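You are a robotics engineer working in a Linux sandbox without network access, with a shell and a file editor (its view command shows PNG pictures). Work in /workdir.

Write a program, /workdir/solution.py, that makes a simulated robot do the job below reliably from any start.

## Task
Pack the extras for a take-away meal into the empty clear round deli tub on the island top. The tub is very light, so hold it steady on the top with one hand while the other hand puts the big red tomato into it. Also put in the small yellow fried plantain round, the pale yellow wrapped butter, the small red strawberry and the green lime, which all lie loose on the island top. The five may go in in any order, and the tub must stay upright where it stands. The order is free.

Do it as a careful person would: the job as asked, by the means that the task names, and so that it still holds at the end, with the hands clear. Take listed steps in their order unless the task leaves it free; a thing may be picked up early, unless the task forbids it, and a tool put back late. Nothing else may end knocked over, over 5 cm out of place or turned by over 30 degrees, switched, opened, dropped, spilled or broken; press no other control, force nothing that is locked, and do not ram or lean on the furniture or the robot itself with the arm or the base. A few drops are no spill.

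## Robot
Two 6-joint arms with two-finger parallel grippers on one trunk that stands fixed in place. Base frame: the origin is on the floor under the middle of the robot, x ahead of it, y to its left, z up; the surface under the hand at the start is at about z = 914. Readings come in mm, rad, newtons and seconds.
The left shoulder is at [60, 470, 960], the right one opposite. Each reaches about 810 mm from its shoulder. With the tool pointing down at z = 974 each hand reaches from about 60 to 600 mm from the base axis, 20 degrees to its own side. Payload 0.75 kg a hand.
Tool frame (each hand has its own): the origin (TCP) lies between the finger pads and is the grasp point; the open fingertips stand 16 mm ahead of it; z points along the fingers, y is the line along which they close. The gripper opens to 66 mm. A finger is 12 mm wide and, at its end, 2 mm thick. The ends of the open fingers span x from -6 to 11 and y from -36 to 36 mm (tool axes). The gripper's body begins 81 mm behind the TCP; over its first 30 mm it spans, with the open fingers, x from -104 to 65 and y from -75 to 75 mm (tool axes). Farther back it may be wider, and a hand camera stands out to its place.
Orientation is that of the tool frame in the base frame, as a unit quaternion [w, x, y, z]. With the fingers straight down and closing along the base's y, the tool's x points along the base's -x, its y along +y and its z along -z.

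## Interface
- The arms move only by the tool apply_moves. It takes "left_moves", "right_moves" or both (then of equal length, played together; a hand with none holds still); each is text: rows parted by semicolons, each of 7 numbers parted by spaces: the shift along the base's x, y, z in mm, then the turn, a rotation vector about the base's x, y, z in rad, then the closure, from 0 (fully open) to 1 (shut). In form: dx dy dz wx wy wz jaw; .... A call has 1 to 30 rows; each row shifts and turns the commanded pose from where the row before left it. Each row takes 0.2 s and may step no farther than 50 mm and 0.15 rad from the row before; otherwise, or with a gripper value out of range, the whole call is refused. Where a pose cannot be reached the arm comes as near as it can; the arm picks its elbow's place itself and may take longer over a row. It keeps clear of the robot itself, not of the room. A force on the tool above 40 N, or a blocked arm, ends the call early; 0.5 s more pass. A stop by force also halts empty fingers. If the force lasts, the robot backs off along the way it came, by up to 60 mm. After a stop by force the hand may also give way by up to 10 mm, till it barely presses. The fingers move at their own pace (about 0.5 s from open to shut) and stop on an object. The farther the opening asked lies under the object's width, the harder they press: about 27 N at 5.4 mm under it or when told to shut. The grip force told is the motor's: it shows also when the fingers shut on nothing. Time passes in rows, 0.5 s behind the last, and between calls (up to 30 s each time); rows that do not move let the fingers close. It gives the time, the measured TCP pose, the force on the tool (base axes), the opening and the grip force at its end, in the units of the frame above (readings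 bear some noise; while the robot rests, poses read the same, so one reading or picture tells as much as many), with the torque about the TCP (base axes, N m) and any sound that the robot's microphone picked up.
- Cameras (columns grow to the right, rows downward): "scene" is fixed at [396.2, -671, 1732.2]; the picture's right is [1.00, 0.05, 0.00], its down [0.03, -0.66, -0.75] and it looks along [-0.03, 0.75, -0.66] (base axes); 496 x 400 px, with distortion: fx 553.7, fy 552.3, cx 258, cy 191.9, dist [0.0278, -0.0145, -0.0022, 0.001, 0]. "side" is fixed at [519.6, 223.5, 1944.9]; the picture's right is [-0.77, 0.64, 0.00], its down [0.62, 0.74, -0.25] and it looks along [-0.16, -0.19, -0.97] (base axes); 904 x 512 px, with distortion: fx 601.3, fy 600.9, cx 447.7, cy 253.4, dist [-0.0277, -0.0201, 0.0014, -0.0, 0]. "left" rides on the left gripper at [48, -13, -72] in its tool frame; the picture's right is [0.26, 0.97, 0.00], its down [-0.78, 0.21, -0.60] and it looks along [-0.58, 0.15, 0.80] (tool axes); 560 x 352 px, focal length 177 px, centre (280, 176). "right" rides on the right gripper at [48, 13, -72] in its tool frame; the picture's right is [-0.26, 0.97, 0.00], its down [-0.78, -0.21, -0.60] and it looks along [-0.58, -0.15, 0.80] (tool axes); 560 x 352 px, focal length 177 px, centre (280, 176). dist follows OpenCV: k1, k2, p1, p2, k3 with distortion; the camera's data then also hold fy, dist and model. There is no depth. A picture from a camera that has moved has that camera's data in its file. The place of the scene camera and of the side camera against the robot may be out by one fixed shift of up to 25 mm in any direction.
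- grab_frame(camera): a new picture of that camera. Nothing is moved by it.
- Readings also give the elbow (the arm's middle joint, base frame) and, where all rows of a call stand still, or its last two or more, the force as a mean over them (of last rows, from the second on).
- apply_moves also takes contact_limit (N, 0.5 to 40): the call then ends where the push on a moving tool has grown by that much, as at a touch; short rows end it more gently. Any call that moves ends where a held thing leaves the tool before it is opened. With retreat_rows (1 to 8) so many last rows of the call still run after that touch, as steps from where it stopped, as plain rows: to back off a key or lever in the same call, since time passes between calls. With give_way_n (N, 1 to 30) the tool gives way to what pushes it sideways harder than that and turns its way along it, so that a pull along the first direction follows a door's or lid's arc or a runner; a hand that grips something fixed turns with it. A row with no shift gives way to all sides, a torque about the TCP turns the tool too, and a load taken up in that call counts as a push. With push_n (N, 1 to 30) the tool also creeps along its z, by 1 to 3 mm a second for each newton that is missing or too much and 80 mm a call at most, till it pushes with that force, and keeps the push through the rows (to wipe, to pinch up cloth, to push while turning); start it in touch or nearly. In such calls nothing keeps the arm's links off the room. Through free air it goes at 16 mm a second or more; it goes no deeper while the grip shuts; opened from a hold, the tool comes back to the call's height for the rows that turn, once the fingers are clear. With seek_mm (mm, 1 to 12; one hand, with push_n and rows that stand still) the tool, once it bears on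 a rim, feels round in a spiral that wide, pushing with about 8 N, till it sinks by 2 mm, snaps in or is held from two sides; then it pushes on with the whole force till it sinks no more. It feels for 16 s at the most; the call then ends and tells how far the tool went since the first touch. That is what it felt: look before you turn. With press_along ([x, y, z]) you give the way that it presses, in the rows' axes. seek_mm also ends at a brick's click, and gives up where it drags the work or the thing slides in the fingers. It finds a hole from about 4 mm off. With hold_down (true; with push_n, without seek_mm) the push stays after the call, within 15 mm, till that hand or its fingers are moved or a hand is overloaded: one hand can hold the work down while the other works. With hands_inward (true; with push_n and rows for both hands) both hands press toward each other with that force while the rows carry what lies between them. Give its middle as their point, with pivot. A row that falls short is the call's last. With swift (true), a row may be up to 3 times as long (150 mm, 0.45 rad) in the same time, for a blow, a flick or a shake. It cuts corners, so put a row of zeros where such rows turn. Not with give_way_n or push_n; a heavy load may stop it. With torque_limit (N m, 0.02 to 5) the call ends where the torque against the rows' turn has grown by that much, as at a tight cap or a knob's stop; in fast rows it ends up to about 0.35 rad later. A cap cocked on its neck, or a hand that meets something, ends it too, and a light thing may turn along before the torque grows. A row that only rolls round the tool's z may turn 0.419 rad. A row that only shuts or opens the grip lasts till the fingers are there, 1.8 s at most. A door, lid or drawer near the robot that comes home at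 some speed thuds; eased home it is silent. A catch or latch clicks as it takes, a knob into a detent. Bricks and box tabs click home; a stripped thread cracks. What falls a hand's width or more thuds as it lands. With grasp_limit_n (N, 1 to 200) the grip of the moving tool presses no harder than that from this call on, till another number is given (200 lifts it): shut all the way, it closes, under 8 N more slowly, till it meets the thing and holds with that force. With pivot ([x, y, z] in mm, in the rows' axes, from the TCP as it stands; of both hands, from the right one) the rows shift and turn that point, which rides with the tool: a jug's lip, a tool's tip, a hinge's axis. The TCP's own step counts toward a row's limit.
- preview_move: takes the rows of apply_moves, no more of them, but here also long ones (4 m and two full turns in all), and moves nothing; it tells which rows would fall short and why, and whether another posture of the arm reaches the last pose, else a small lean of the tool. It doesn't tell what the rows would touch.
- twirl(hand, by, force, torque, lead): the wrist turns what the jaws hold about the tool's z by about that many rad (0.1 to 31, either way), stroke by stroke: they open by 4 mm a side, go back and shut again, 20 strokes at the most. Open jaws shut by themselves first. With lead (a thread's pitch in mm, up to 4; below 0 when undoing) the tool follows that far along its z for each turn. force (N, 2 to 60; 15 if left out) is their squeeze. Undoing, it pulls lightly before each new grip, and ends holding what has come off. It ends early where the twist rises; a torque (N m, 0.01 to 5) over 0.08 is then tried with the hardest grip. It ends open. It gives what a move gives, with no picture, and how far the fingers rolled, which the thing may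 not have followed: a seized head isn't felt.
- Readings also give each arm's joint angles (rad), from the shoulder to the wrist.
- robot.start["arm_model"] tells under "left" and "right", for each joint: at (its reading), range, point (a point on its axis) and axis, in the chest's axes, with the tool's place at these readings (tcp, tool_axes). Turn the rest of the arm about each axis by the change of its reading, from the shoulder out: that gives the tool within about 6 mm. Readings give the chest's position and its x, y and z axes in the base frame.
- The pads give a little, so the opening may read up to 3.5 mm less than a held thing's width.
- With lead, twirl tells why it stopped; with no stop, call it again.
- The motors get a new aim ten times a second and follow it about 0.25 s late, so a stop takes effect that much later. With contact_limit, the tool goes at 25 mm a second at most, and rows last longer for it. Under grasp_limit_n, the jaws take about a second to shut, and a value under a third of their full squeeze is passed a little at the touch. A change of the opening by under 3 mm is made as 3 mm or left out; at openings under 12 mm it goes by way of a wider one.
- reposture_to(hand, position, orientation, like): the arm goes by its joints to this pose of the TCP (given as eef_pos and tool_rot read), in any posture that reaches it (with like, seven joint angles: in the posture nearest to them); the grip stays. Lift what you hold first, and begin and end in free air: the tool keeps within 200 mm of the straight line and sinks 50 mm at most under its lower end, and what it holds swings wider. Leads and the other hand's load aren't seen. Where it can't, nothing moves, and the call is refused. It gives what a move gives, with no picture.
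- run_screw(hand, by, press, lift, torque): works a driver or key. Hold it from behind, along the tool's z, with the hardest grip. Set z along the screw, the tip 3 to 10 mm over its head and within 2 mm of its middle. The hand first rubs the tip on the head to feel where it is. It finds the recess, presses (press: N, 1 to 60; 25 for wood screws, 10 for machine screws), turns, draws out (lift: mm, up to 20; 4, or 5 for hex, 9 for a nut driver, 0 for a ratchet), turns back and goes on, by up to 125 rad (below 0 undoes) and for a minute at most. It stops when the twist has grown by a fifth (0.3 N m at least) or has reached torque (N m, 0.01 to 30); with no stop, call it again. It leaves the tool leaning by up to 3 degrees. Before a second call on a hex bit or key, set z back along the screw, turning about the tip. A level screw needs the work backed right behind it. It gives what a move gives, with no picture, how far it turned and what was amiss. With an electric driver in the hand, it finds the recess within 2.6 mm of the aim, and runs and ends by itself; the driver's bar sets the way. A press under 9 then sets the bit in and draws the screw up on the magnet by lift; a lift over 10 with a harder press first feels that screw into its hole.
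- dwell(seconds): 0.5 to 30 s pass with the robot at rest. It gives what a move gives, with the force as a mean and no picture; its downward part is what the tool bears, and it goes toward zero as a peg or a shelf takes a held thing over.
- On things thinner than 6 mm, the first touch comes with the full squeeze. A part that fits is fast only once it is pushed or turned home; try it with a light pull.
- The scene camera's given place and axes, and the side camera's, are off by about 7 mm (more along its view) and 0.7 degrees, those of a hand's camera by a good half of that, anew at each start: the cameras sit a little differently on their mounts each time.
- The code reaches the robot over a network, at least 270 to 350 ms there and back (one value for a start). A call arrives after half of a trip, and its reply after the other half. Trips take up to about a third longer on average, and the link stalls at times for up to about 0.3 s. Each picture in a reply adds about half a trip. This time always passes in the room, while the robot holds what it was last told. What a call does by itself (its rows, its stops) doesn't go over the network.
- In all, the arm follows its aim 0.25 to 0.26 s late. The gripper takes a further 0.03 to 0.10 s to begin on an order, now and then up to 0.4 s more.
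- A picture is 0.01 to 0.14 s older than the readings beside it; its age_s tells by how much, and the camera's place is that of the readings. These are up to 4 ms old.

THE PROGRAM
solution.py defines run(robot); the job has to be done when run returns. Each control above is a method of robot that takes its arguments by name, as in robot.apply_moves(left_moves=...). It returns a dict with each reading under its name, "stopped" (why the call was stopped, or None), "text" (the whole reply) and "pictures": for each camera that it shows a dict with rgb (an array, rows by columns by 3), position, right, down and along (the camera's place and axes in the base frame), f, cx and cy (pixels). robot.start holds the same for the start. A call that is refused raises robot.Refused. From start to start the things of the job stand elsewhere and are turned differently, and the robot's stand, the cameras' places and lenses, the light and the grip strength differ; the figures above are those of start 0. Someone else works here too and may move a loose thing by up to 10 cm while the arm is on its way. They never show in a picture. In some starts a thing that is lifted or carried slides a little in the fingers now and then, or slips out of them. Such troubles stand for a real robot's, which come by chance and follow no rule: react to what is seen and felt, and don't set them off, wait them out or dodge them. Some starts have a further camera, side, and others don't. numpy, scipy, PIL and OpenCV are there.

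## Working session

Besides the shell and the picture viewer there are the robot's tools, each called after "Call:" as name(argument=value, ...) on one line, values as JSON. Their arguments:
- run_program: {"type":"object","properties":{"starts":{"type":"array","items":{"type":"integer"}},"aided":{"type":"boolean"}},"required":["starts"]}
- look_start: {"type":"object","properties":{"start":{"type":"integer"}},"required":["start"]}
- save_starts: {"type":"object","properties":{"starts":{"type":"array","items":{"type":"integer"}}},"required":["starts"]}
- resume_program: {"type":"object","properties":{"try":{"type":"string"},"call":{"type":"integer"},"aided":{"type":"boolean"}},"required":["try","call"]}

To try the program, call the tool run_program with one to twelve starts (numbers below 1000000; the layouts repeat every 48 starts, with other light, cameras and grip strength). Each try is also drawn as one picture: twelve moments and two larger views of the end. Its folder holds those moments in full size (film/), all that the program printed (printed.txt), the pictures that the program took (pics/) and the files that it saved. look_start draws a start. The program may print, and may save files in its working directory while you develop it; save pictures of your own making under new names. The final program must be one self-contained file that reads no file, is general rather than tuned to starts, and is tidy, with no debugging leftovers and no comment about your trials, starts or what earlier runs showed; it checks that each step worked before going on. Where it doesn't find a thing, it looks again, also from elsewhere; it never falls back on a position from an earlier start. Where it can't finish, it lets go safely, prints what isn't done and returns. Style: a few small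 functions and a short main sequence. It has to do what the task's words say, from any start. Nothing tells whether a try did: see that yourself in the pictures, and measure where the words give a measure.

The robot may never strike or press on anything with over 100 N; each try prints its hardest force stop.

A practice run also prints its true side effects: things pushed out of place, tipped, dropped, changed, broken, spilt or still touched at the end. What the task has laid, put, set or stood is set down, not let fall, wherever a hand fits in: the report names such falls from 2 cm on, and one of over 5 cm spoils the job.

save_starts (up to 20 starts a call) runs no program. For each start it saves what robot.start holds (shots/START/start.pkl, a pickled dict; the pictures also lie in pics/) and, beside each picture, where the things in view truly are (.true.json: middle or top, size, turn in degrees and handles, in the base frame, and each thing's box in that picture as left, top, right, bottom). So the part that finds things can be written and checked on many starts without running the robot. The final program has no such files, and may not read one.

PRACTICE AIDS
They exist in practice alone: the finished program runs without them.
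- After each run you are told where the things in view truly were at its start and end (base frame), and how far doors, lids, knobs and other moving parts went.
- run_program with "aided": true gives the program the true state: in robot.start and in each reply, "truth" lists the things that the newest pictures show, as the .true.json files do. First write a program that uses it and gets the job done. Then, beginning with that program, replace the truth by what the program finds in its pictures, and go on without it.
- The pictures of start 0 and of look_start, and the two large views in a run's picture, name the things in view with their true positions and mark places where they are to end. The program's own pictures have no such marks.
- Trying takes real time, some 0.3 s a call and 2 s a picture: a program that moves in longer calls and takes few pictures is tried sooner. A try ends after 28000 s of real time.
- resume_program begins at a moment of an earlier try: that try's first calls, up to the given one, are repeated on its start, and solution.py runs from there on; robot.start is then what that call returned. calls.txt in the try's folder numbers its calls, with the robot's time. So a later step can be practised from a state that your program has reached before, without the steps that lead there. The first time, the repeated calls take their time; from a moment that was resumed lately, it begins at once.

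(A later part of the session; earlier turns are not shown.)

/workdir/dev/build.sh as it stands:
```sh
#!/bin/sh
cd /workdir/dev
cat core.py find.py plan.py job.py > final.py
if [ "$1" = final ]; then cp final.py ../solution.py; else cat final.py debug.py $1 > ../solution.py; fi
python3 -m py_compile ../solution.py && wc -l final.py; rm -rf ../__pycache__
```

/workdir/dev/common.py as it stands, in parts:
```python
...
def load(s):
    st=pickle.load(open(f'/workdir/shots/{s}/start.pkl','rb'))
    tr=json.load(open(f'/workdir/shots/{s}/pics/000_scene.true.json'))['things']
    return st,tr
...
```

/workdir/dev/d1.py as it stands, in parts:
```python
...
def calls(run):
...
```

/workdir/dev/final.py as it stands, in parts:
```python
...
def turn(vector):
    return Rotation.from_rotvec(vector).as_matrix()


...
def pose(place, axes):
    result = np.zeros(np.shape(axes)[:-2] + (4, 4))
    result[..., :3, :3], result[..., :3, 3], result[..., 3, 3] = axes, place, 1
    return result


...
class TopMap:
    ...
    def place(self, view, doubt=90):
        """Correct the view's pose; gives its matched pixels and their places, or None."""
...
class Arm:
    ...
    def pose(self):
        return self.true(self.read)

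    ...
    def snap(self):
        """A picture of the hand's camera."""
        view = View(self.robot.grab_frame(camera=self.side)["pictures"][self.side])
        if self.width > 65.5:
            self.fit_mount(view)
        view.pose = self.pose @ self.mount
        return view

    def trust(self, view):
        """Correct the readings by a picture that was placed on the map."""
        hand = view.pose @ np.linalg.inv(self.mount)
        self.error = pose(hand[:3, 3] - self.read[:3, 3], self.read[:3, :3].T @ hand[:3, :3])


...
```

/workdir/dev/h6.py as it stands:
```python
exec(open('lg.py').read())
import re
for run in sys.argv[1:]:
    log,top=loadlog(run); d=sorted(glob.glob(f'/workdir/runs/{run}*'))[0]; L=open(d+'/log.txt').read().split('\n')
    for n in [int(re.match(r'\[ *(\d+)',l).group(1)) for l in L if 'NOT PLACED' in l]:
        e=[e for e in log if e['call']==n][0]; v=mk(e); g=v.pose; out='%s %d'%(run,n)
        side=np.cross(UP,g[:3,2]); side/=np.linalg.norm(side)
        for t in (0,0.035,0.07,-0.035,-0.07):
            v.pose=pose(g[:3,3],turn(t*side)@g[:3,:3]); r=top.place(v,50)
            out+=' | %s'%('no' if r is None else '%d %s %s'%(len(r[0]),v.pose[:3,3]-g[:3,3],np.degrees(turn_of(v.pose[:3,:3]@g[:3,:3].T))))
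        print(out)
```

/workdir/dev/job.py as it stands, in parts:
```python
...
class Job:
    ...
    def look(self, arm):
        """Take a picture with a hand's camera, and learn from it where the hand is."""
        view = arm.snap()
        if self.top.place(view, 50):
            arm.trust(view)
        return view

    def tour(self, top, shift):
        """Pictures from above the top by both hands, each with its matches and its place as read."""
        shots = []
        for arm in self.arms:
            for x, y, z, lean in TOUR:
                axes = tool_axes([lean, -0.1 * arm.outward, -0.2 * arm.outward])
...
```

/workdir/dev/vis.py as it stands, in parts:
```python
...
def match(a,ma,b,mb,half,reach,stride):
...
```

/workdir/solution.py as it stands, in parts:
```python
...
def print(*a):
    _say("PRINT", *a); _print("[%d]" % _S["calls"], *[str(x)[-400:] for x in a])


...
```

```bash
cd /workdir/dev; python3 - <<'E'
s=open('job.py').read()
s=s.replace('''        view = arm.snap()
        if self.top.place(view, 50):
            arm.trust(view)
        return view
''','''        view = arm.snap()
        guess = view.pose
        for pitch in (0.0, 0.06, -0.06):   # a camera that looks along the top is placed only from a close guess
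            view.pose = guess @ pose(np.zeros(3), turn([pitch, 0, 0]))
            if self.top.place(view, 50):
                arm.trust(view)
                break
            view.pose = guess
        return view
''')
open('job.py','w').write(s)
s=open('h6.py').read()
s=s.replace("(0,0.035,0.07,-0.035,-0.07)","(0.0,0.06,-0.06,0.08,-0.08)").replace("pose(g[:3,3],turn(t*side)@g[:3,:3])","g@pose(np.zeros(3),turn([t,0,0]))")
open('h6.py','w').write(s)
E
python3 h6.py 038_start310 034_start214; python3 e14.py 038; python3 g1.py 038_start308 038_start277 038_start324 038_start290 038_start292 038_start296
```

```text
038_start310 84 | no | no | 174 [ 4.4 -0.3  4.6] [ 5.9  1.1 -1.5] | no | 175 [ 4.4 -0.3  4.6] [ 5.9  1.1 -1.5]
038_start310 146 | no | no | 189 [ 1.8 -7.3  2.1] [ 6.6  2.1 -2. ] | no | 191 [ 1.8 -7.3  2.1] [ 6.6  2.1 -2. ]
038_start310 206 | no | no | 221 [ 1.7 -7.9  2. ] [ 5.8  1.7 -2.2] | no | 222 [ 1.6 -7.9  2. ] [ 5.8  1.7 -2.2]
038_start310 345 | no | no | 112 [9.5 2.7 7.8] [3.1 1.  4.7] | no | 113 [9.5 2.6 7.8] [3.1 1.  4.7]
034_start214 86 | no | no | 172 [ 4.4 -0.7  3.7] [ 6.   1.  -1.9] | no | 171 [ 4.4 -0.7  3.8] [ 6.   1.  -1.9]
034_start214 146 | no | no | 180 [ 2.5 -7.   2. ] [ 6.3  1.5 -2.1] | no | 180 [ 2.6 -7.   2. ] [ 6.3  1.5 -2.1]
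038_310 tub 425  153 | B r 9 z32 t102 b 180 tom  60 | LR rel r32 z 82 d 160 rest r29 z57 d 166 | PL d 272 | end B r 8 z31 L r30 z57 d 161 P r27 z55 d 262
038_356 tub 573   24 | B r24 z54 t133 b-156 tom 186 | LR rel r32 z 92 d 121 rest r31 z70 d 124 | PR d 221 | end B r24 z54 L r31 z70 d 125 P r29 z71 d 223
038_333 tub 508  117 | B r18 z74 t 61 b  -9 tom 201 | LR rel r28 z 90 d 158 rest r28 z89 d 158 | PL d 237 | end B r18 z76 L r27 z73 d 157 P r31 z65 d 249
038_296 tub 521   36 | B r18 z66 t 75 b -45 tom 169 | LR rel r32 z 91 d 137 rest r30 z70 d 163 | PR d 231 | end B r25 z67 L r31 z70 d 138 P r32 z78 d 228
038_285 tub 514  108 | B r22 z81 t 88 b-164 tom 250 | LL rel r28 z 77 d 172 rest r27 z67 d 162 | PL d 225 | end B r24 z79 L r27 z56 d 149 P r30 z70 d 233
038_315 tub 583  260 | B r19 z82 t 60 b  39 tom 158 | LL rel r25 z 77 d 148 rest r25 z72 d 142 | PL d 220 | end B r21 z79 L r27 z69 d 123 P r32 z73 d 225
038_292 tub 455   55 | B r25 z68 t 86 b -58 tom 164 | LR rel r32 z 83 d 129 rest r30 z69 d 147 | PR d 223 | end B r25 z67 L r30 z69 d 142 P r34 z81 d 219
038_336 tub 528  175 | B r21 z81 t 60 b 133 tom 251 | LL rel r24 z 75 d 161 rest r24 z65 d 156 | PL d 241 | end B r21 z81 L r24 z65 d 156 P r31 z70 d 253
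038_290 tub 453   75 | B r23 z61 t107 b -61 tom 187 | LR rel r29 z 83 d 145 rest r29 z68 d 145 | PL d 229 | end B r22 z60 L r30 z67 d 136 P r32 z86 d 225
038_324 tub 547   85 | B r21 z66 t117 b -73 tom 158 | LR rel r31 z 94 d 158 rest r31 z80 d 161 | PL d 241 | end B r22 z65 L r31 z78 d 163 P r34 z86 d 257
038_277 tub 485   52 | B r22 z72 t 96 b-122 tom 257 | LR rel r27 z 87 d 179 rest r28 z77 d 184 | PL d 266 | end B r24 z72 L r27 z76 d 177 P r31 z87 d 257
038_308 tub 571   24 | B r19 z74 t 89 b-159 tom 204 | LR rel r33 z 98 d 155 rest r28 z73 d 189 | PR d 123 | end B r19 z71 L r27 z72 d 198 P r34 z91 d 144
```

View /tmp/m.png

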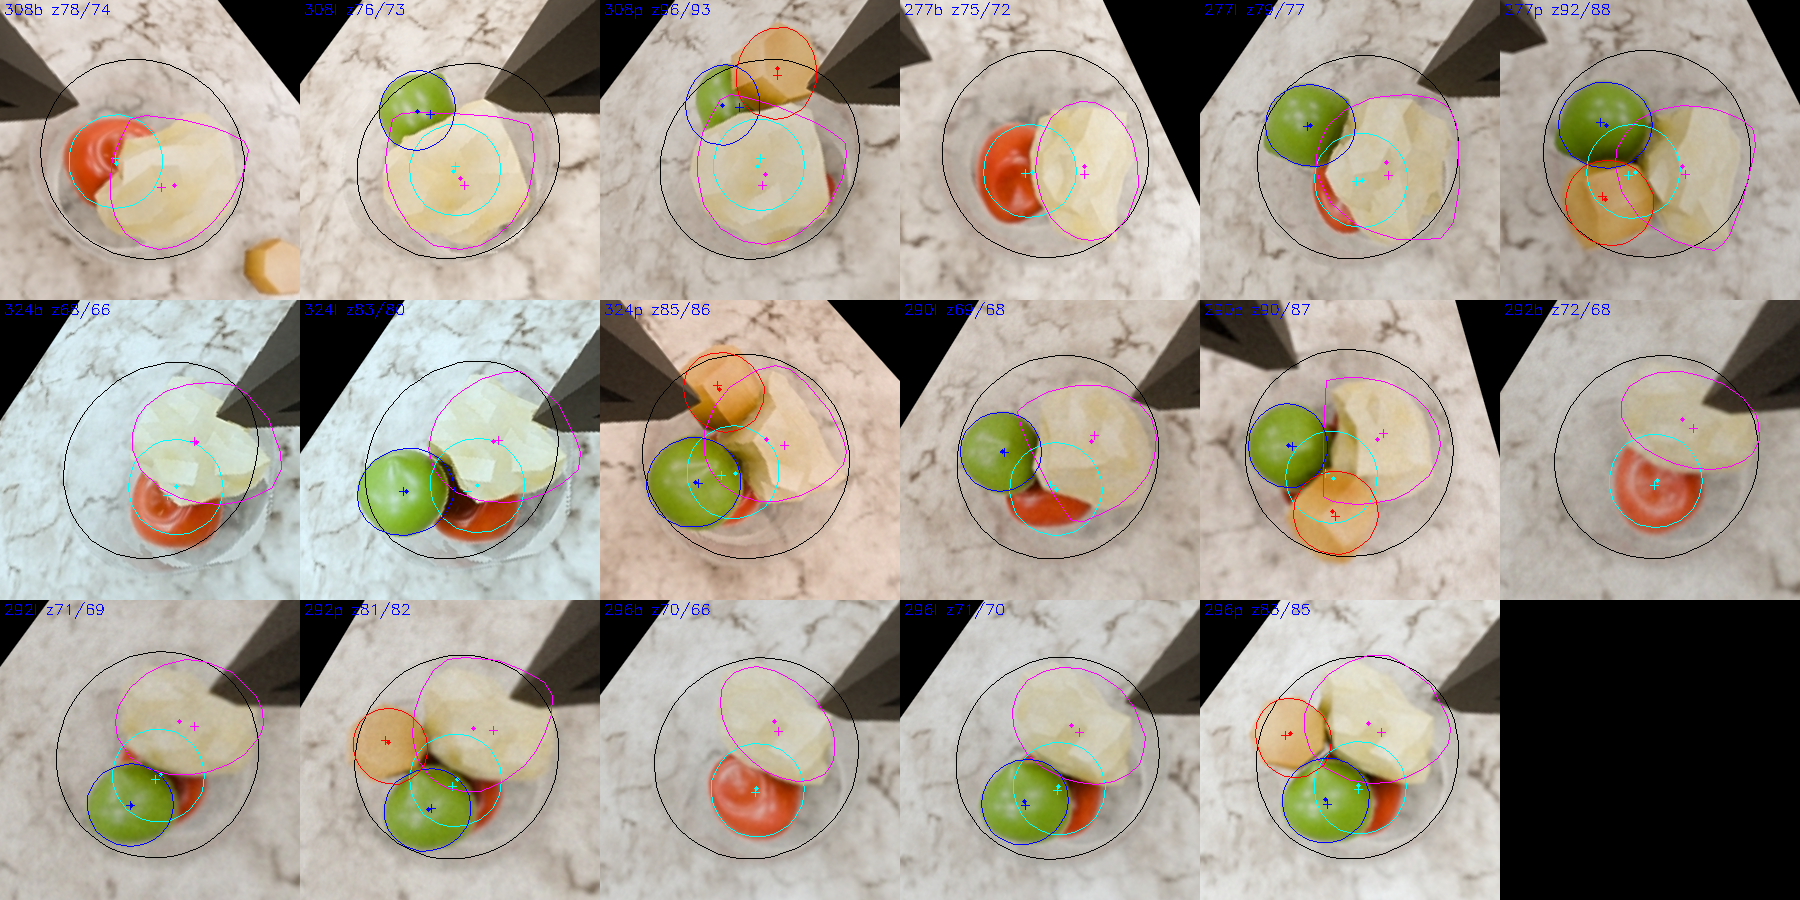

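```bash
cd /workdir/dev; ./build.sh final; awk 'length>120' ../solution.py; grep -n -i -E "debug|truth|pickle|open\(|start [0-9]|trial|TODO" ../solution.py; python3 -m pyflakes ../solution.py 2>&1 | head; python3 -c "
import random; r=random.SystemRandom(); s=[r.randrange(1000,1000000) for _ in range(12)]; print(s,[x%48 for x in s])"; md5sum ../solution.py
```

```text
1178 final.py
python3.13: No module named pyflakes
[859299, 709550, 438542, 193689, 414799, 45297, 286549, 17746, 933275, 969116, 268244, 216196] [3, 14, 14, 9, 31, 33, 37, 34, 11, 44, 20, 4]
2cdc852157c71c39fedac4e20026e339  ../solution.py
```

Call:
run_program(starts=[859299,709550,438542,193689,414799,45297,286549,17746,933275,969116,268244,216196])

```text
start 859299: the program ran to its end; ended at 520 s after 288 calls; force stops 0; side effects: none; picture: runs/039_start859299/film.png
truly, at the start (base frame, mm): empty deli tub middle [510.0, 131.0, 953.0], turned -134.0 degrees; tomato middle [342.0, 245.0, 938.0], turned 150.0 degrees; fried plantain round middle [368.0, 31.0, 928.0], turned 30.0 degrees; wrapped butter middle [501.0, -34.0, 945.0], turned -83.0 degrees; hulled strawberry middle [567.0, -121.0, 927.0], turned -97.0 degrees; lime middle [427.0, -341.0, 933.0], turned 134.0 degrees; lid middle [598.0, -525.0, 1032.0], turned 180.0 degrees; yogurt tub middle [598.0, -525.0, 974.0], turned 180.0 degrees; lid middle [683.0, -443.0, 1113.0], turned -170.0 degrees; empty blue sachet middle [510.0, -715.0, 925.0], turned -150.0 degrees; oil bottle middle [683.0, -443.0, 1016.0], turned -170.0 degrees; vacuum flask lid middle [684.0, -608.0, 1071.0], turned 155.0 degrees; vacuum flask middle [685.0, -605.0, 989.0], turned 155.0 degrees; folded salmon slice middle [517.0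, -821.0, 981.0], turned 85.0 degrees
truly, at the end (base frame, mm): empty deli tub middle [508.0, 137.0, 953.0], turned -142.0 degrees; tomato middle [494.0, 131.0, 945.0], turned 108.0 degrees; fried plantain round middle [484.0, 156.0, 999.0], turned 13.0 degrees; wrapped butter middle [523.0, 156.0, 973.0], turned -27.0 degrees; hulled strawberry middle [537.0, 134.0, 931.0], turned -92.0 degrees; lime middle [485.0, 117.0, 987.0], turned -159.0 degrees; lid middle [598.0, -525.0, 1032.0], turned 180.0 degrees; yogurt tub middle [598.0, -525.0, 974.0], turned 180.0 degrees; lid middle [683.0, -443.0, 1113.0], turned -170.0 degrees; kitchen scale tare button middle [644.0, 405.0, 933.0], slid to -0.0 (shut 0.0, open 2.0); oil bottle middle [683.0, -443.0, 1016.0], turned -170.0 degrees; empty blue sachet middle [510.0, -715.0, 925.0], turned -150.0 degrees; vacuum flask lid middle [684.0, -608.0, 1071.0], turned 155.0 degrees
truly, parts that move: lunch box drawer slides from 0 (shut) to 298 (open) mm: 0 at the start, 0 to 0 on the way, 0 at the end; kitchen scale tare button slides from 0 (shut) to 2 (open) mm: -0 at the start, -0 to -0 on the way, -0 at the end; probe thermometer on button slides from 0 (shut) to 3 (open) mm: -0 at the start, -0 to -0 on the way, -0 at the end; cutlery top drawer slides from 0 (shut) to 298 (open) mm: 0 at the start, 0 to 0 on the way, 0 at the end; linen top drawer slides from 0 (shut) to 298 (open) mm: -0 at the start, -0 to -0 on the way, -0 at the end; kitchen timer start button slides from 0 (shut) to 3 (open) mm: -0 at the start, -0 to -0 on the way, -0 at the end

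start 709550: the program ran to its end; ended at 418 s after 234 calls; force stops 0; side effects: none; picture: runs/039_start709550/film.png
truly, at the start (base frame, mm): empty deli tub middle [488.0, 81.0, 953.0], turned -13.0 degrees; tomato middle [393.0, 323.0, 938.0], turned -29.0 degrees; fried plantain round middle [333.0, 160.0, 928.0], turned -102.0 degrees; wrapped butter middle [316.0, -148.0, 945.0], turned 41.0 degrees; hulled strawberry middle [570.0, -25.0, 927.0], turned 170.0 degrees; lime middle [306.0, -277.0, 933.0], turned -110.0 degrees; lid middle [548.0, -475.0, 1032.0], turned 180.0 degrees; yogurt tub middle [548.0, -475.0, 974.0], turned 180.0 degrees; lid middle [633.0, -393.0, 1113.0], turned -170.0 degrees; empty blue sachet middle [460.0, -665.0, 925.0], turned -150.0 degrees; vacuum flask lid middle [634.0, -558.0, 1071.0], turned 155.0 degrees; oil bottle middle [633.0, -393.0, 1016.0], turned -170.0 degrees; vacuum flask middle [635.0, -555.0, 989.0], turned 155.0 degrees; folded salmon slice middle [411.0, -798.0, 979.0], turned 163.0 degrees; folded salmon slice middle [422.0, -802.0, 956.0], turned 127.0 degrees; folded salmon slice middle [391.0, -841.0, 981.0], turned 164.0 degrees
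truly, at the end (base frame, mm): empty deli tub middle [492.0, 76.0, 953.0], turned -9.0 degrees; tomato middle [478.0, 85.0, 943.0], turned -153.0 degrees; fried plantain round middle [467.0, 56.0, 998.0], turned -71.0 degrees; wrapped butter middle [505.0, 58.0, 978.0], turned -26.0 degrees; hulled strawberry middle [524.0, 71.0, 933.0], turned 121.0 degrees; lime middle [471.0, 97.0, 985.0], turned -108.0 degrees; lid middle [548.0, -475.0, 1032.0], turned 180.0 degrees; yogurt tub middle [548.0, -475.0, 974.0], turned 180.0 degrees; lid middle [633.0, -393.0, 1113.0], turned -170.0 degrees; empty blue sachet middle [460.0, -665.0, 925.0], turned -150.0 degrees; kitchen scale tare button middle [594.0, 455.0, 933.0], slid to -0.0 (shut 0.0, open 2.0); oil bottle middle [633.0, -393.0, 1016.0], turned -170.0 degrees; vacuum flask lid middle [634.0, -558.0, 1071.0], turned 155.0 degrees; vacuum flask middle [635.0, -555.0, 989.0], turned 155.0 degrees; folded salmon slice middle [467.0, -771.0, 981.0], turned 85.0 degrees; cutlery top drawer middle [422.0, -545.0, 751.0], slid to 0.0 (shut 0.0, open 298.0)
truly, parts that move: lunch box drawer slides from 0 (shut) to 298 (open) mm: 0 at the start, 0 to 0 on the way, 0 at the end; kitchen scale tare button slides from 0 (shut) to 2 (open) mm: -0 at the start, -0 to -0 on the way, -0 at the end; probe thermometer on button slides from 0 (shut) to 3 (open) mm: -0 at the start, -0 to -0 on the way, -0 at the end; cutlery top drawer slides from 0 (shut) to 298 (open) mm: 0 at the start, 0 to 0 on the way, 0 at the end

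start 438542: the program ran to its end; ended at 463 s after 250 calls; force stops 0; side effects: none; picture: runs/039_start438542/film.png
truly, at the start (base frame, mm): empty deli tub middle [488.0, 81.0, 953.0], turned -13.0 degrees; tomato middle [393.0, 323.0, 938.0], turned -29.0 degrees; fried plantain round middle [333.0, 160.0, 928.0], turned -102.0 degrees; wrapped butter middle [316.0, -148.0, 945.0], turned 41.0 degrees; hulled strawberry middle [570.0, -25.0, 927.0], turned 170.0 degrees; lime middle [306.0, -277.0, 933.0], turned -110.0 degrees; lid middle [548.0, -475.0, 1032.0], turned 180.0 degrees; yogurt tub middle [548.0, -475.0, 974.0], turned 180.0 degrees; lid middle [633.0, -393.0, 1113.0], turned -170.0 degrees; empty blue sachet middle [460.0, -665.0, 925.0], turned -150.0 degrees; vacuum flask lid middle [634.0, -558.0, 1071.0], turned 155.0 degrees; oil bottle middle [633.0, -393.0, 1016.0], turned -170.0 degrees; folded salmon slice middle [467.0, -771.0, 981.0], turned 85.0 degrees; vacuum flask middle [635.0, -555.0, 989.0], turned 155.0 degrees; folded salmon slice middle [391.0, -841.0, 981.0], turned 164.0 degrees; folded salmon slice middle [515.0, -790.0, 980.0], turned 45.0 degrees
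truly, at the end (base frame, mm): empty deli tub middle [499.0, 77.0, 953.0], turned -18.0 degrees; tomato middle [494.0, 92.0, 942.0], turned 59.0 degrees; fried plantain round middle [504.0, 107.0, 982.0], turned -40.0 degrees; wrapped butter middle [513.0, 56.0, 983.0], turned -119.0 degrees; hulled strawberry middle [523.0, 64.0, 931.0], turned 111.0 degrees; lime middle [468.0, 79.0, 981.0], turned -94.0 degrees; lid middle [548.0, -475.0, 1032.0], turned 180.0 degrees; yogurt tub middle [548.0, -475.0, 974.0], turned 180.0 degrees; lid middle [633.0, -393.0, 1113.0], turned -170.0 degrees; empty blue sachet middle [460.0, -665.0, 925.0], turned -150.0 degrees; oil bottle middle [633.0, -393.0, 1016.0], turned -170.0 degrees; kitchen scale tare button middle [594.0, 455.0, 933.0], slid to -0.0 (shut 0.0, open 2.0); vacuum flask lid middle [634.0, -558.0, 1071.0], turned 155.0 degrees; vacuum flask middle [635.0, -555.0, 989.0], turned 155.0 degrees; folded salmon slice middle [467.0, -771.0, 981.0], turned 85.0 degrees; cutlery top drawer middle [422.0, -545.0, 751.0], slid to 0.0 (shut 0.0, open 298.0)
truly, parts that move: lunch box drawer slides from 0 (shut) to 298 (open) mm: 0 at the start, 0 to 0 on the way, 0 at the end; kitchen scale tare button slides from 0 (shut) to 2 (open) mm: -0 at the start, -0 to -0 on the way, -0 at the end; probe thermometer on button slides from 0 (shut) to 3 (open) mm: -0 at the start, -0 to -0 on the way, -0 at the end; cutlery top drawer slides from 0 (shut) to 298 (open) mm: 0 at the start, 0 to 0 on the way, 0 at the end

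start 193689: the program ran to its end; ended at 589 s after 335 calls; force stops 0; side effects: none; picture: runs/039_start193689/film.png
truly, at the start (base frame, mm): empty deli tub middle [515.0, 90.0, 953.0], turned -3.0 degrees; tomato middle [416.0, 319.0, 938.0], turned -175.0 degrees; fried plantain round middle [355.0, 54.0, 928.0], turned 155.0 degrees; wrapped butter middle [335.0, -175.0, 945.0], turned 18.0 degrees; hulled strawberry middle [623.0, -32.0, 927.0], turned 165.0 degrees; lime middle [524.0, -332.0, 933.0], turned 121.0 degrees
truly, at the end (base frame, mm): empty deli tub middle [533.0, 82.0, 953.0], turned -6.0 degrees; tomato middle [525.0, 92.0, 942.0], turned -74.0 degrees; fried plantain round middle [508.0, 61.0, 1000.0], turned 85.0 degrees; wrapped butter middle [549.0, 72.0, 989.0], turned 95.0 degrees; hulled strawberry middle [552.0, 62.0, 931.0], turned 110.0 degrees; lime middle [515.0, 102.0, 986.0], turned -128.0 degrees; lid middle [598.0, -475.0, 1032.0], turned 180.0 degrees; yogurt tub middle [598.0, -475.0, 974.0], turned 180.0 degrees; empty blue sachet middle [510.0, -665.0, 925.0], turned -150.0 degrees; lid middle [683.0, -393.0, 1113.0], turned -170.0 degrees; oil bottle middle [683.0, -393.0, 1016.0], turned -170.0 degrees; vacuum flask lid middle [683.0, -558.0, 1071.0], turned 155.0 degrees; cutlery top drawer middle [472.0, -545.0, 751.0], slid to 0.0 (shut 0.0, open 298.0); folded salmon slice middle [460.0, -798.0, 979.0], turned 163.0 degrees; vacuum flask middle [685.0, -555.0, 989.0], turned 155.0 degrees; folded salmon slice middle [517.0, -771.0, 981.0], turned 85.0 degrees
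truly, parts that move: lunch box drawer slides from 0 (shut) to 298 (open) mm: 0 at the start, 0 to 0 on the way, 0 at the end; kitchen scale tare button slides from 0 (shut) to 2 (open) mm: -0 at the start, -0 to -0 on the way, -0 at the end; probe thermometer on button slides from 0 (shut) to 3 (open) mm: -0 at the start, -0 to -0 on the way, -0 at the end; cutlery top drawer slides from 0 (shut) to 298 (open) mm: 0 at the start, 0 to 0 on the way, 0 at the end
Setback: the butter slipped from the fingers

start 414799: the program ran to its end; ended at 393 s after 225 calls; force stops 1, the hardest at 40 N; side effects: none; picture: runs/039_start414799/film.png
truly, at the start (base frame, mm): empty deli tub middle [516.0, 111.0, 953.0], turned -134.0 degrees; tomato middle [458.0, 323.0, 938.0], turned 46.0 degrees; fried plantain round middle [478.0, -52.0, 928.0], turned -173.0 degrees; wrapped butter middle [375.0, -50.0, 945.0], turned -149.0 degrees; hulled strawberry middle [587.0, -139.0, 927.0], turned 12.0 degrees; lime middle [415.0, -320.0, 933.0], turned -17.0 degrees
truly, at the end (base frame, mm): empty deli tub middle [521.0, 102.0, 953.0], turned -122.0 degrees; tomato middle [517.0, 117.0, 942.0], turned 158.0 degrees; fried plantain round middle [523.0, 131.0, 979.0], turned 146.0 degrees; wrapped butter middle [539.0, 91.0, 994.0], turned -135.0 degrees; hulled strawberry middle [546.0, 89.0, 931.0], turned 8.0 degrees; lime middle [496.0, 98.0, 978.0], turned 32.0 degrees; lid middle [598.0, -425.0, 1032.0], turned 180.0 degrees; yogurt tub middle [598.0, -425.0, 974.0], turned 180.0 degrees; empty blue sachet middle [510.0, -615.0, 925.0], turned -150.0 degrees; lid middle [683.0, -343.0, 1113.0], turned -170.0 degrees; folded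 salmon slice middle [461.0, -748.0, 979.0], turned 163.0 degrees; folded salmon slice middle [517.0, -721.0, 981.0], turned 85.0 degrees; vacuum flask lid middle [684.0, -508.0, 1071.0], turned 155.0 degrees; folded salmon slice middle [472.0, -752.0, 956.0], turned 127.0 degrees; oil bottle middle [683.0, -343.0, 1016.0], turned -170.0 degrees; folded salmon slice middle [495.0, -759.0, 987.0], turned 108.0 degrees
truly, parts that move: lunch box drawer slides from 0 (shut) to 298 (open) mm: 0 at the start, 0 to 0 on the way, 0 at the end; kitchen scale tare button slides from 0 (shut) to 2 (open) mm: -0 at the start, -0 to -0 on the way, -0 at the end; probe thermometer on button slides from 0 (shut) to 3 (open) mm: -0 at the start, -0 to -0 on the way, -0 at the end; cutlery top drawer slides from 0 (shut) to 298 (open) mm: 0 at the start, 0 to 0 on the way, 0 at the end

start 45297: the program ran to its end; ended at 401 s after 228 calls; force stops 0; side effects: none; picture: runs/039_start45297/film.png
truly, at the start (base frame, mm): empty deli tub middle [533.0, 22.0, 953.0], turned -162.0 degrees; tomato middle [325.0, 141.0, 938.0], turned 26.0 degrees; fried plantain round middle [399.0, -15.0, 928.0], turned 173.0 degrees; wrapped butter middle [332.0, -92.0, 945.0], turned 2.0 degrees; hulled strawberry middle [484.0, -141.0, 927.0], turned 120.0 degrees; lime middle [355.0, -262.0, 933.0], turned -84.0 degrees
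truly, at the end (base frame, mm): empty deli tub middle [541.0, 20.0, 953.0], turned -159.0 degrees; tomato middle [533.0, 32.0, 942.0], turned -36.0 degrees; fried plantain round middle [547.0, 54.0, 998.0], turned 57.0 degrees; wrapped butter middle [553.0, -1.0, 984.0], turned -46.0 degrees; hulled strawberry middle [568.0, 10.0, 931.0], turned 118.0 degrees; lime middle [512.0, 26.0, 982.0], turned -84.0 degrees; lid middle [598.0, -625.0, 1032.0], turned 180.0 degrees; yogurt tub middle [598.0, -625.0, 974.0], turned 180.0 degrees; lid middle [683.0, -543.0, 1113.0], turned -170.0 degrees; kitchen scale tare button middle [644.0, 305.0, 933.0], slid to -0.0 (shut 0.0, open 2.0); kitchen timer start button middle [616.0, 631.0, 948.0], slid to -0.0 (shut 0.0, open 3.0); oil bottle middle [683.0, -543.0, 1016.0], turned -170.0 degrees
truly, parts that move: kitchen scale tare button slides from 0 (shut) to 2 (open) mm: -0 at the start, -0 to -0 on the way, -0 at the end; lunch box drawer slides from 0 (shut) to 298 (open) mm: 0 at the start, 0 to 0 on the way, 0 at the end; kitchen timer start button slides from 0 (shut) to 3 (open) mm: -0 at the start, -0 to -0 on the way, -0 at the end; probe thermometer on button slides from 0 (shut) to 3 (open) mm: -0 at the start, -0 to -0 on the way, -0 at the end; linen top drawer slides from 0 (shut) to 298 (open) mm: -0 at the start, -0 to -0 on the way, -0 at the end

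start 286549: the program ran to its end; ended at 414 s after 236 calls; force stops 0; side effects: none; picture: runs/039_start286549/film.png
truly, at the start (base frame, mm): empty deli tub middle [486.0, 67.0, 953.0], turned -170.0 degrees; tomato middle [518.0, 251.0, 938.0], turned 96.0 degrees; fried plantain round middle [322.0, 135.0, 928.0], turned 22.0 degrees; wrapped butter middle [329.0, -83.0, 945.0], turned -127.0 degrees; hulled strawberry middle [520.0, -90.0, 927.0], turned -51.0 degrees; lime middle [490.0, -239.0, 933.0], turned -34.0 degrees
truly, at the end (base frame, mm): empty deli tub middle [480.0, 64.0, 953.0], turned -167.0 degrees; tomato middle [487.0, 76.0, 942.0], turned -176.0 degrees; fried plantain round middle [474.0, 94.0, 986.0], turned 102.0 degrees; wrapped butter middle [458.0, 54.0, 977.0], turned 157.0 degrees; hulled strawberry middle [487.0, 36.0, 931.0], turned 64.0 degrees; lime middle [507.0, 69.0, 985.0], turned -28.0 degrees; lid middle [598.0, -525.0, 1032.0], turned 180.0 degrees; yogurt tub middle [598.0, -525.0, 974.0], turned 180.0 degrees; lid middle [683.0, -443.0, 1113.0], turned -170.0 degrees; kitchen scale tare button middle [644.0, 405.0, 933.0], slid to -0.0 (shut 0.0, open 2.0); oil bottle middle [683.0, -443.0, 1016.0], turned -170.0 degrees; empty blue sachet middle [510.0, -715.0, 925.0], turned -150.0 degrees; vacuum flask lid middle [684.0, -608.0, 1071.0], turned 155.0 degrees
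truly, parts that move: lunch box drawer slides from 0 (shut) to 298 (open) mm: 0 at the start, 0 to 0 on the way, 0 at the end; kitchen scale tare button slides from 0 (shut) to 2 (open) mm: -0 at the start, -0 to -0 on the way, -0 at the end; probe thermometer on button slides from 0 (shut) to 3 (open) mm: -0 at the start, -0 to -0 on the way, -0 at the end; cutlery top drawer slides from 0 (shut) to 298 (open) mm: 0 at the start, 0 to 0 on the way, 0 at the end

start 17746: the program ran to its end; ended at 398 s after 215 calls; force stops 0; side effects: none; picture: runs/039_start17746/film.png
truly, at the start (base frame, mm): empty deli tub middle [536.0, 6.0, 953.0], turned -110.0 degrees; tomato middle [328.0, 70.0, 938.0], turned -68.0 degrees; fried plantain round middle [416.0, 30.0, 928.0], turned 65.0 degrees; wrapped butter middle [415.0, -168.0, 945.0], turned 28.0 degrees; hulled strawberry middle [635.0, -259.0, 927.0], turned -175.0 degrees; lime middle [407.0, -372.0, 933.0], turned 113.0 degrees; kitchen timer start button middle [616.0, 631.0, 948.0], slid to -0.0 (shut 0.0, open 3.0); kitchen timer dial middle [630.0, 668.0, 954.0], turned to 0.0 degrees (shut 0.0, open 270.0)
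truly, at the end (base frame, mm): empty deli tub middle [542.0, -4.0, 953.0], turned -114.0 degrees; tomato middle [531.0, 11.0, 947.0], turned 49.0 degrees; fried plantain round middle [548.0, 25.0, 984.0], turned 65.0 degrees; wrapped butter middle [553.0, -26.0, 980.0], turned -117.0 degrees; hulled strawberry middle [558.0, -27.0, 929.0], turned 132.0 degrees; lime middle [515.0, -8.0, 990.0], turned 125.0 degrees; lid middle [598.0, -625.0, 1032.0], turned 180.0 degrees; yogurt tub middle [598.0, -625.0, 974.0], turned 180.0 degrees; lid middle [683.0, -543.0, 1113.0], turned -170.0 degrees; kitchen scale tare button middle [644.0, 305.0, 933.0], slid to -0.0 (shut 0.0, open 2.0); kitchen timer start button middle [616.0, 631.0, 948.0], slid to -0.0 (shut 0.0, open 3.0); oil bottle middle [683.0, -543.0, 1016.0], turned -170.0 degrees
truly, parts that move: kitchen timer start button slides from 0 (shut) to 3 (open) mm: -0 at the start, -0 to -0 on the way, -0 at the end; kitchen timer dial turns from 0 (shut) to 270 (open) degrees: 0 at the start, 0 to 0 on the way, 0 at the end; kitchen scale tare button slides from 0 (shut) to 2 (open) mm: -0 at the start, -0 to -0 on the way, -0 at the end; lunch box drawer slides from 0 (shut) to 298 (open) mm: 0 at the start, 0 to 0 on the way, 0 at the end; probe thermometer on button slides from 0 (shut) to 3 (open) mm: -0 at the start, -0 to -0 on the way, -0 at the end; linen top drawer slides from 0 (shut) to 298 (open) mm: -0 at the start, -0 to -0 on the way, -0 at the end

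start 933275: the program ran to its end; ended at 409 s after 229 calls; force stops 0; side effects: none; picture: runs/039_start933275/film.png
truly, at the start (base frame, mm): empty deli tub middle [494.0, -28.0, 953.0], turned 7.0 degrees; tomato middle [448.0, 167.0, 938.0], turned -176.0 degrees; fried plantain round middle [324.0, 81.0, 928.0], turned -147.0 degrees; wrapped butter middle [279.0, -122.0, 945.0], turned 20.0 degrees; hulled strawberry middle [524.0, -223.0, 927.0], turned 53.0 degrees; lime middle [337.0, -275.0, 933.0], turned 1.0 degrees; kitchen scale tare button middle [594.0, 405.0, 933.0], slid to -0.0 (shut 0.0, open 2.0); lid middle [633.0, -443.0, 1113.0], turned -170.0 degrees; kitchen timer start button middle [566.0, 731.0, 948.0], slid to -0.0 (shut 0.0, open 3.0); lid middle [548.0, -525.0, 1032.0], turned 180.0 degrees
truly, at the end (base frame, mm): empty deli tub middle [507.0, -30.0, 953.0], turned 12.0 degrees; tomato middle [492.0, -36.0, 949.0], turned -166.0 degrees; fried plantain round middle [487.0, -54.0, 987.0], turned -84.0 degrees; wrapped butter middle [528.0, -42.0, 985.0], turned -17.0 degrees; hulled strawberry middle [523.0, -8.0, 931.0], turned 84.0 degrees; lime middle [483.0, -14.0, 990.0], turned 17.0 degrees; lid middle [548.0, -525.0, 1032.0], turned 180.0 degrees; yogurt tub middle [548.0, -525.0, 974.0], turned 180.0 degrees; lid middle [633.0, -443.0, 1113.0], turned -170.0 degrees; kitchen scale tare button middle [594.0, 405.0, 933.0], slid to -0.0 (shut 0.0, open 2.0); oil bottle middle [633.0, -443.0, 1016.0], turned -170.0 degrees; vacuum flask lid middle [634.0, -608.0, 1071.0], turned 155.0 degrees; empty blue sachet middle [460.0, -715.0, 925.0], turned -150.0 degrees; vacuum flask middle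 [635.0, -605.0, 989.0], turned 155.0 degrees; cutlery top drawer middle [422.0, -595.0, 751.0], slid to 0.0 (shut 0.0, open 298.0); kitchen scale middle [680.0, 460.0, 923.0], turned -90.0 degrees
truly, parts that move: kitchen scale tare button slides from 0 (shut) to 2 (open) mm: -0 at the start, -0 to -0 on the way, -0 at the end; kitchen timer start button slides from 0 (shut) to 3 (open) mm: -0 at the start, -0 to -0 on the way, -0 at the end; lunch box drawer slides from 0 (shut) to 298 (open) mm: 0 at the start, 0 to 0 on the way, 0 at the end; probe thermometer on button slides from 0 (shut) to 3 (open) mm: -0 at the start, -0 to -0 on the way, -0 at the end; cutlery top drawer slides from 0 (shut) to 298 (open) mm: 0 at the start, 0 to 0 on the way, 0 at the end

start 969116: the program ran to its end; ended at 380 s after 214 calls; force stops 0; side effects: none; picture: runs/039_start969116/film.png
truly, at the start (base frame, mm): empty deli tub middle [487.0, 109.0, 953.0], turned 178.0 degrees; tomato middle [355.0, 314.0, 938.0], turned 109.0 degrees; fried plantain round middle [330.0, 86.0, 928.0], turned -39.0 degrees; wrapped butter middle [428.0, -54.0, 945.0], turned -142.0 degrees; hulled strawberry middle [544.0, -252.0, 927.0], turned 111.0 degrees; lime middle [489.0, -306.0, 933.0], turned -113.0 degrees
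truly, at the end (base frame, mm): empty deli tub middle [491.0, 105.0, 953.0], turned -177.0 degrees; tomato middle [483.0, 117.0, 942.0], turned -176.0 degrees; fried plantain round middle [486.0, 134.0, 978.0], turned -128.0 degrees; wrapped butter middle [504.0, 84.0, 984.0], turned -139.0 degrees; hulled strawberry middle [513.0, 82.0, 933.0], turned 132.0 degrees; lime middle [462.0, 95.0, 976.0], turned -69.0 degrees; lid middle [598.0, -525.0, 1032.0], turned 180.0 degrees; yogurt tub middle [598.0, -525.0, 974.0], turned 180.0 degrees; lid middle [683.0, -443.0, 1113.0], turned -170.0 degrees; kitchen scale tare button middle [644.0, 405.0, 933.0], slid to -0.0 (shut 0.0, open 2.0); oil bottle middle [683.0, -443.0, 1016.0], turned -170.0 degrees; empty blue sachet middle [510.0, -715.0, 925.0], turned -150.0 degrees; vacuum flask lid middle [684.0, -608.0, 1071.0], turned 155.0 degrees
truly, parts that move: lunch box drawer slides from 0 (shut) to 298 (open) mm: 0 at the start, 0 to 0 on the way, 0 at the end; kitchen scale tare button slides from 0 (shut) to 2 (open) mm: -0 at the start, -0 to -0 on the way, -0 at the end; probe thermometer on button slides from 0 (shut) to 3 (open) mm: -0 at the start, -0 to -0 on the way, -0 at the end; cutlery top drawer slides from 0 (shut) to 298 (open) mm: 0 at the start, 0 to 0 on the way, 0 at the end; linen top drawer slides from 0 (shut) to 298 (open) mm: -0 at the start, -0 to -0 on the way, -0 at the end

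start 268244: the program ran to its end; ended at 410 s after 220 calls; force stops 0; side effects: none; picture: runs/039_start268244/film.png
truly, at the start (base frame, mm): empty deli tub middle [584.0, 32.0, 953.0], turned -118.0 degrees; tomato middle [387.0, 107.0, 938.0], turned 15.0 degrees; fried plantain round middle [526.0, -81.0, 928.0], turned -164.0 degrees; wrapped butter middle [426.0, -318.0, 945.0], turned 128.0 degrees; hulled strawberry middle [701.0, -197.0, 927.0], turned -132.0 degrees; lime middle [479.0, -208.0, 933.0], turned -21.0 degrees
truly, at the end (base frame, mm): empty deli tub middle [584.0, 21.0, 953.0], turned -116.0 degrees; tomato middle [592.0, 32.0, 942.0], turned -50.0 degrees; fried plantain round middle [598.0, 47.0, 980.0], turned -136.0 degrees; wrapped butter middle [580.0, -6.0, 992.0], turned -89.0 degrees; hulled strawberry middle [572.0, -3.0, 929.0], turned 163.0 degrees; lime middle [556.0, 26.0, 974.0], turned -120.0 degrees; lid middle [648.0, -575.0, 1032.0], turned 180.0 degrees; yogurt tub middle [648.0, -575.0, 974.0], turned 180.0 degrees
truly, parts that move: lunch box drawer slides from 0 (shut) to 298 (open) mm: 0 at the start, 0 to 0 on the way, 0 at the end; kitchen scale tare button slides from 0 (shut) to 2 (open) mm: -0 at the start, -0 to -0 on the way, -0 at the end; probe thermometer on button slides from 0 (shut) to 3 (open) mm: -0 at the start, -0 to -0 on the way, -0 at the end; linen top drawer slides from 0 (shut) to 298 (open) mm: -0 at the start, -0 to -0 on the way, -0 at the end

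start 216196: the program ran to its end; ended at 447 s after 247 calls; force stops 0; side effects: none; picture: runs/039_start216196/film.png
truly, at the start (base frame, mm): empty deli tub middle [454.0, 56.0, 953.0], turned -161.0 degrees; tomato middle [309.0, 83.0, 938.0], turned 108.0 degrees; fried plantain round middle [339.0, -72.0, 928.0], turned 15.0 degrees; wrapped butter middle [297.0, -230.0, 945.0], turned 57.0 degrees; hulled strawberry middle [474.0, -418.0, 927.0], turned 144.0 degrees; lime middle [418.0, -252.0, 933.0], turned -125.0 degrees; kitchen timer dial middle [580.0, 618.0, 954.0], turned to 0.0 degrees (shut 0.0, open 270.0); kitchen timer middle [590.0, 610.0, 929.0], turned -90.0 degrees; kitchen scale tare button middle [594.0, 255.0, 933.0], slid to -0.0 (shut 0.0, open 2.0); lunch box drawer middle [423.0, -165.0, 768.0], slid to 0.0 (shut 0.0, open 298.0)
truly, at the end (base frame, mm): empty deli tub middle [483.0, 67.0, 953.0], turned -173.0 degrees; tomato middle [474.0, 79.0, 942.0], turned -176.0 degrees; fried plantain round middle [455.0, 60.0, 976.0], turned 72.0 degrees; wrapped butter middle [491.0, 43.0, 982.0], turned -123.0 degrees; hulled strawberry middle [507.0, 49.0, 931.0], turned 133.0 degrees; lime middle [488.0, 93.0, 985.0], turned -21.0 degrees; lid middle [548.0, -675.0, 1032.0], turned 180.0 degrees; lid middle [633.0, -593.0, 1113.0], turned -170.0 degrees; yogurt tub middle [548.0, -675.0, 974.0], turned 180.0 degrees; kitchen scale tare button middle [594.0, 255.0, 933.0], slid to -0.0 (shut 0.0, open 2.0); oil bottle middle [633.0, -593.0, 1016.0], turned -170.0 degrees; kitchen timer middle [590.0, 610.0, 929.0], turned -90.0 degrees; probe thermometer on button middle [682.0, -448.0, 936.0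], slid to -0.0 (shut 0.0, open 3.0)
truly, parts that move: kitchen timer dial turns from 0 (shut) to 270 (open) degrees: 0 at the start, 0 to 0 on the way, 0 at the end; kitchen scale tare button slides from 0 (shut) to 2 (open) mm: -0 at the start, -0 to -0 on the way, -0 at the end; lunch box drawer slides from 0 (shut) to 298 (open) mm: 0 at the start, 0 to 0 on the way, 0 at the end; linen top drawer slides from 0 (shut) to 298 (open) mm: -0 at the start, -0 to -0 on the way, -0 at the end; probe thermometer on button slides from 0 (shut) to 3 (open) mm: -0 at the start, -0 to -0 on the way, -0 at the end
```

View /workdir/runs/039_start216196/film.png

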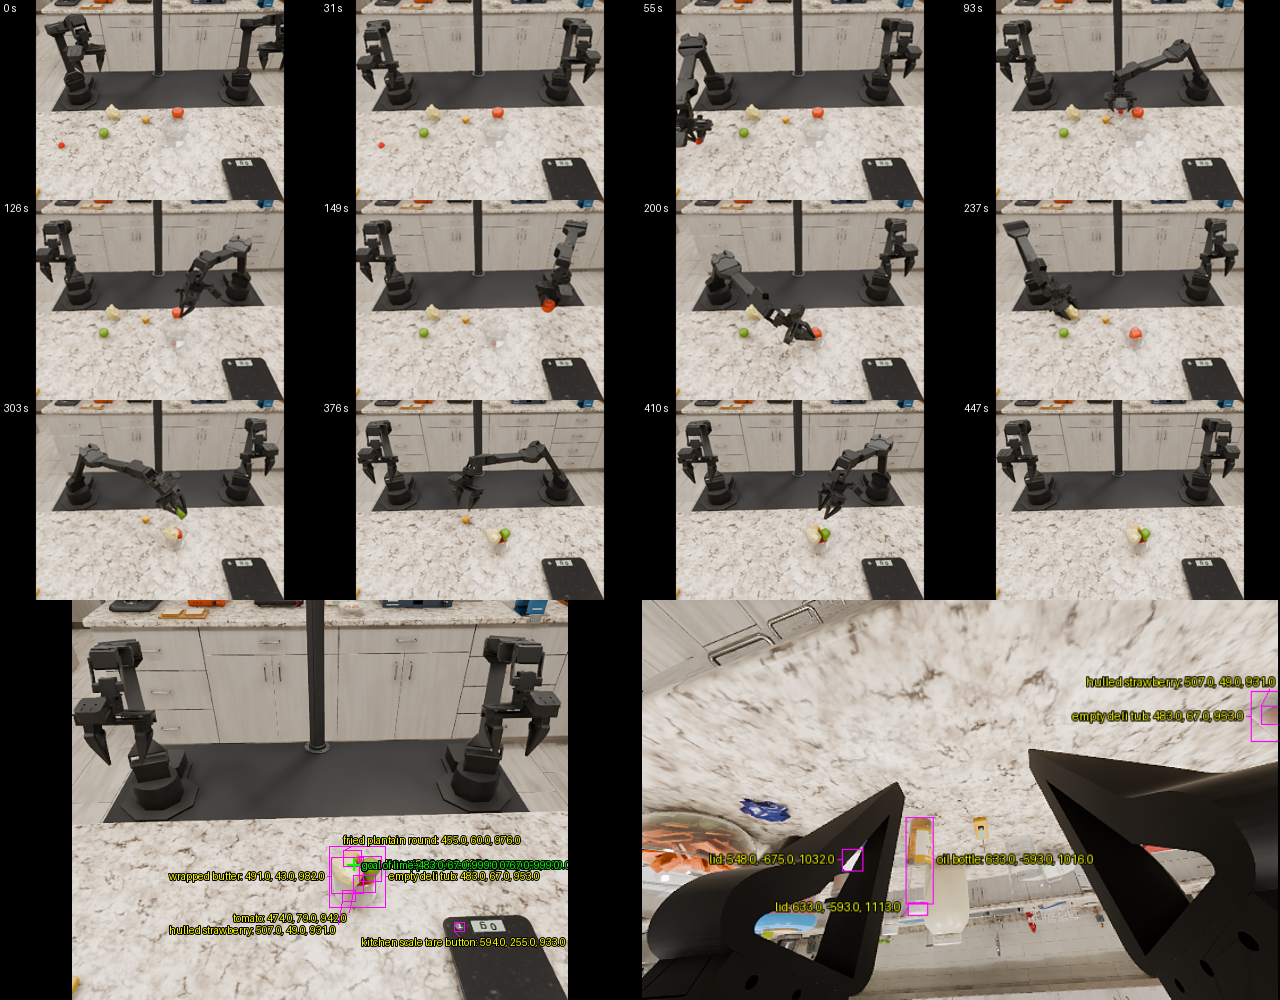

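```bash
cd /workdir/runs; ls 039_start414799 039_start414799/pics | head -20; grep -n -i -E "stop|force" 039_start414799/calls.txt | cut -c1-260 | head; cd ../dev; cp ../solution.py final_039.py; cat > e16.py <<'E'
# where the tub moves: per step, from aided logs
import pickle,sys,glob,re,numpy as np
from collections import defaultdict
S=defaultdict(list); tot=[]
for run in sorted(sum([glob.glob('/workdir/runs/'+a+'*') for a in sys.argv[1:]],[])):
    start,C=pickle.load(open(run+'/calls.pkl','rb')); L=open(run+'/log.txt').read().split('\n')
    num=lambda l:int(re.match(r'\[ *(\d+)',l).group(1))
    marks=[]; food=''
    for l in L:
        if '== pack' in l: food=l.split()[-1]
        if '-- ' in l or '== ' in l: marks.append((num(l),food[:4]+':'+l.split(']',1)[1].split()[1]))
    P=np.array([c[3]['deli tub']['centre'][:2] for c in C]); out=''
    # truth is renewed with pictures; count a shift to the step before the look that shows it
    for (n,name),(m,nxt) in zip(marks,marks[1:]+[(len(C),'')]):
        if any(k in name for k in('put_in','tuck_in','hold_tub')):
            if 'hold_tub' in name: continue
            if name.startswith('toma') and 'put_in' in name: n=[a for a,b in marks if a<=n and 'pick' in b][-1]
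            d=P[min(m+4,len(P)-1)]-P[max(n-1,0)]; S[name].append(d)
            if np.hypot(*d)>4: out+=' %s(%d,%d)'%(name,*d)
    t=P[-1]-P[0]; tot.append((np.hypot(*t),run.split('/')[-1].replace('start',''),out))
for t in sorted(tot)[::-1][:14]: print('%.0f %s %s'%t)
for k,v in S.items(): v=np.array(v); print(k,len(v),'mean',v.mean(0).round(1),'mean len %.1f max %.0f'%(np.hypot(*v.T).mean(),np.hypot(*v.T).max()))
E
python3 e16.py 034 037 038
```

```text
039_start414799:
calls.txt
film
film.png
pics
printed.txt
solution.py

039_start414799/pics:
000_left.json
000_left.png
000_right.json
000_right.png
000_scene.json
000_scene.png
000_side.json
000_side.png
001_scene.json
001_scene.png
003_left.json
28 037_180  butt:put_in(10,-16) lime:put_in(4,-4) lime:tuck_in(6,5)
18 034_196  toma:put_in(2,-4) butt:put_in(4,-7) lime:put_in(6,-2)
15 038_324  toma:put_in(-3,-5) butt:put_in(1,-8) plan:tuck_in(5,0)
15 038_308  toma:put_in(0,-6) plan:put_in(-8,0)
15 038_277  butt:put_in(-2,-9)
15 034_214  butt:put_in(2,4)
14 038_356  toma:put_in(-7,-7)
14 037_200  butt:put_in(-4,1) lime:put_in(-8,7)
14 037_148  toma:put_in(-6,0) butt:put_in(10,-5) lime:tuck_in(6,1)
13 037_212  toma:put_in(0,-5) plan:put_in(-4,-5) plan:tuck_in(1,-5)
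13 037_214  toma:put_in(4,-5) butt:put_in(3,-5) plan:put_in(4,-2)
13 034_170  butt:put_in(4,-2) plan:tuck_in(4,3)
12 034_212  toma:put_in(-3,-3) butt:put_in(1,-8) plan:tuck_in(5,0)
11 037_189  toma:put_in(-6,1) butt:put_in(8,-3) lime:tuck_in(7,4)
stra:put_in 34 mean [0.6 0.2] mean len 1.1 max 4
toma:put_in 34 mean [-0.8 -1.3] mean len 4.4 max 10
butt:put_in 35 mean [ 1.1 -1.7] mean len 4.4 max 19
lime:put_in 34 mean [ 0.1 -0.7] mean len 2.5 max 11
lime:tuck_in 14 mean [1.5 1.1] mean len 2.8 max 8
plan:put_in 34 mean [-0.4 -0.7] mean len 1.3 max 8
plan:tuck_in 25 mean [1.1 0.5] mean len 2.9 max 9
toma:tuck_in 1 mean [-1.  0.] mean len 1.0 max 1
```

```bash
cd /workdir/dev; ./build.sh
```

```text
1178 final.py
```

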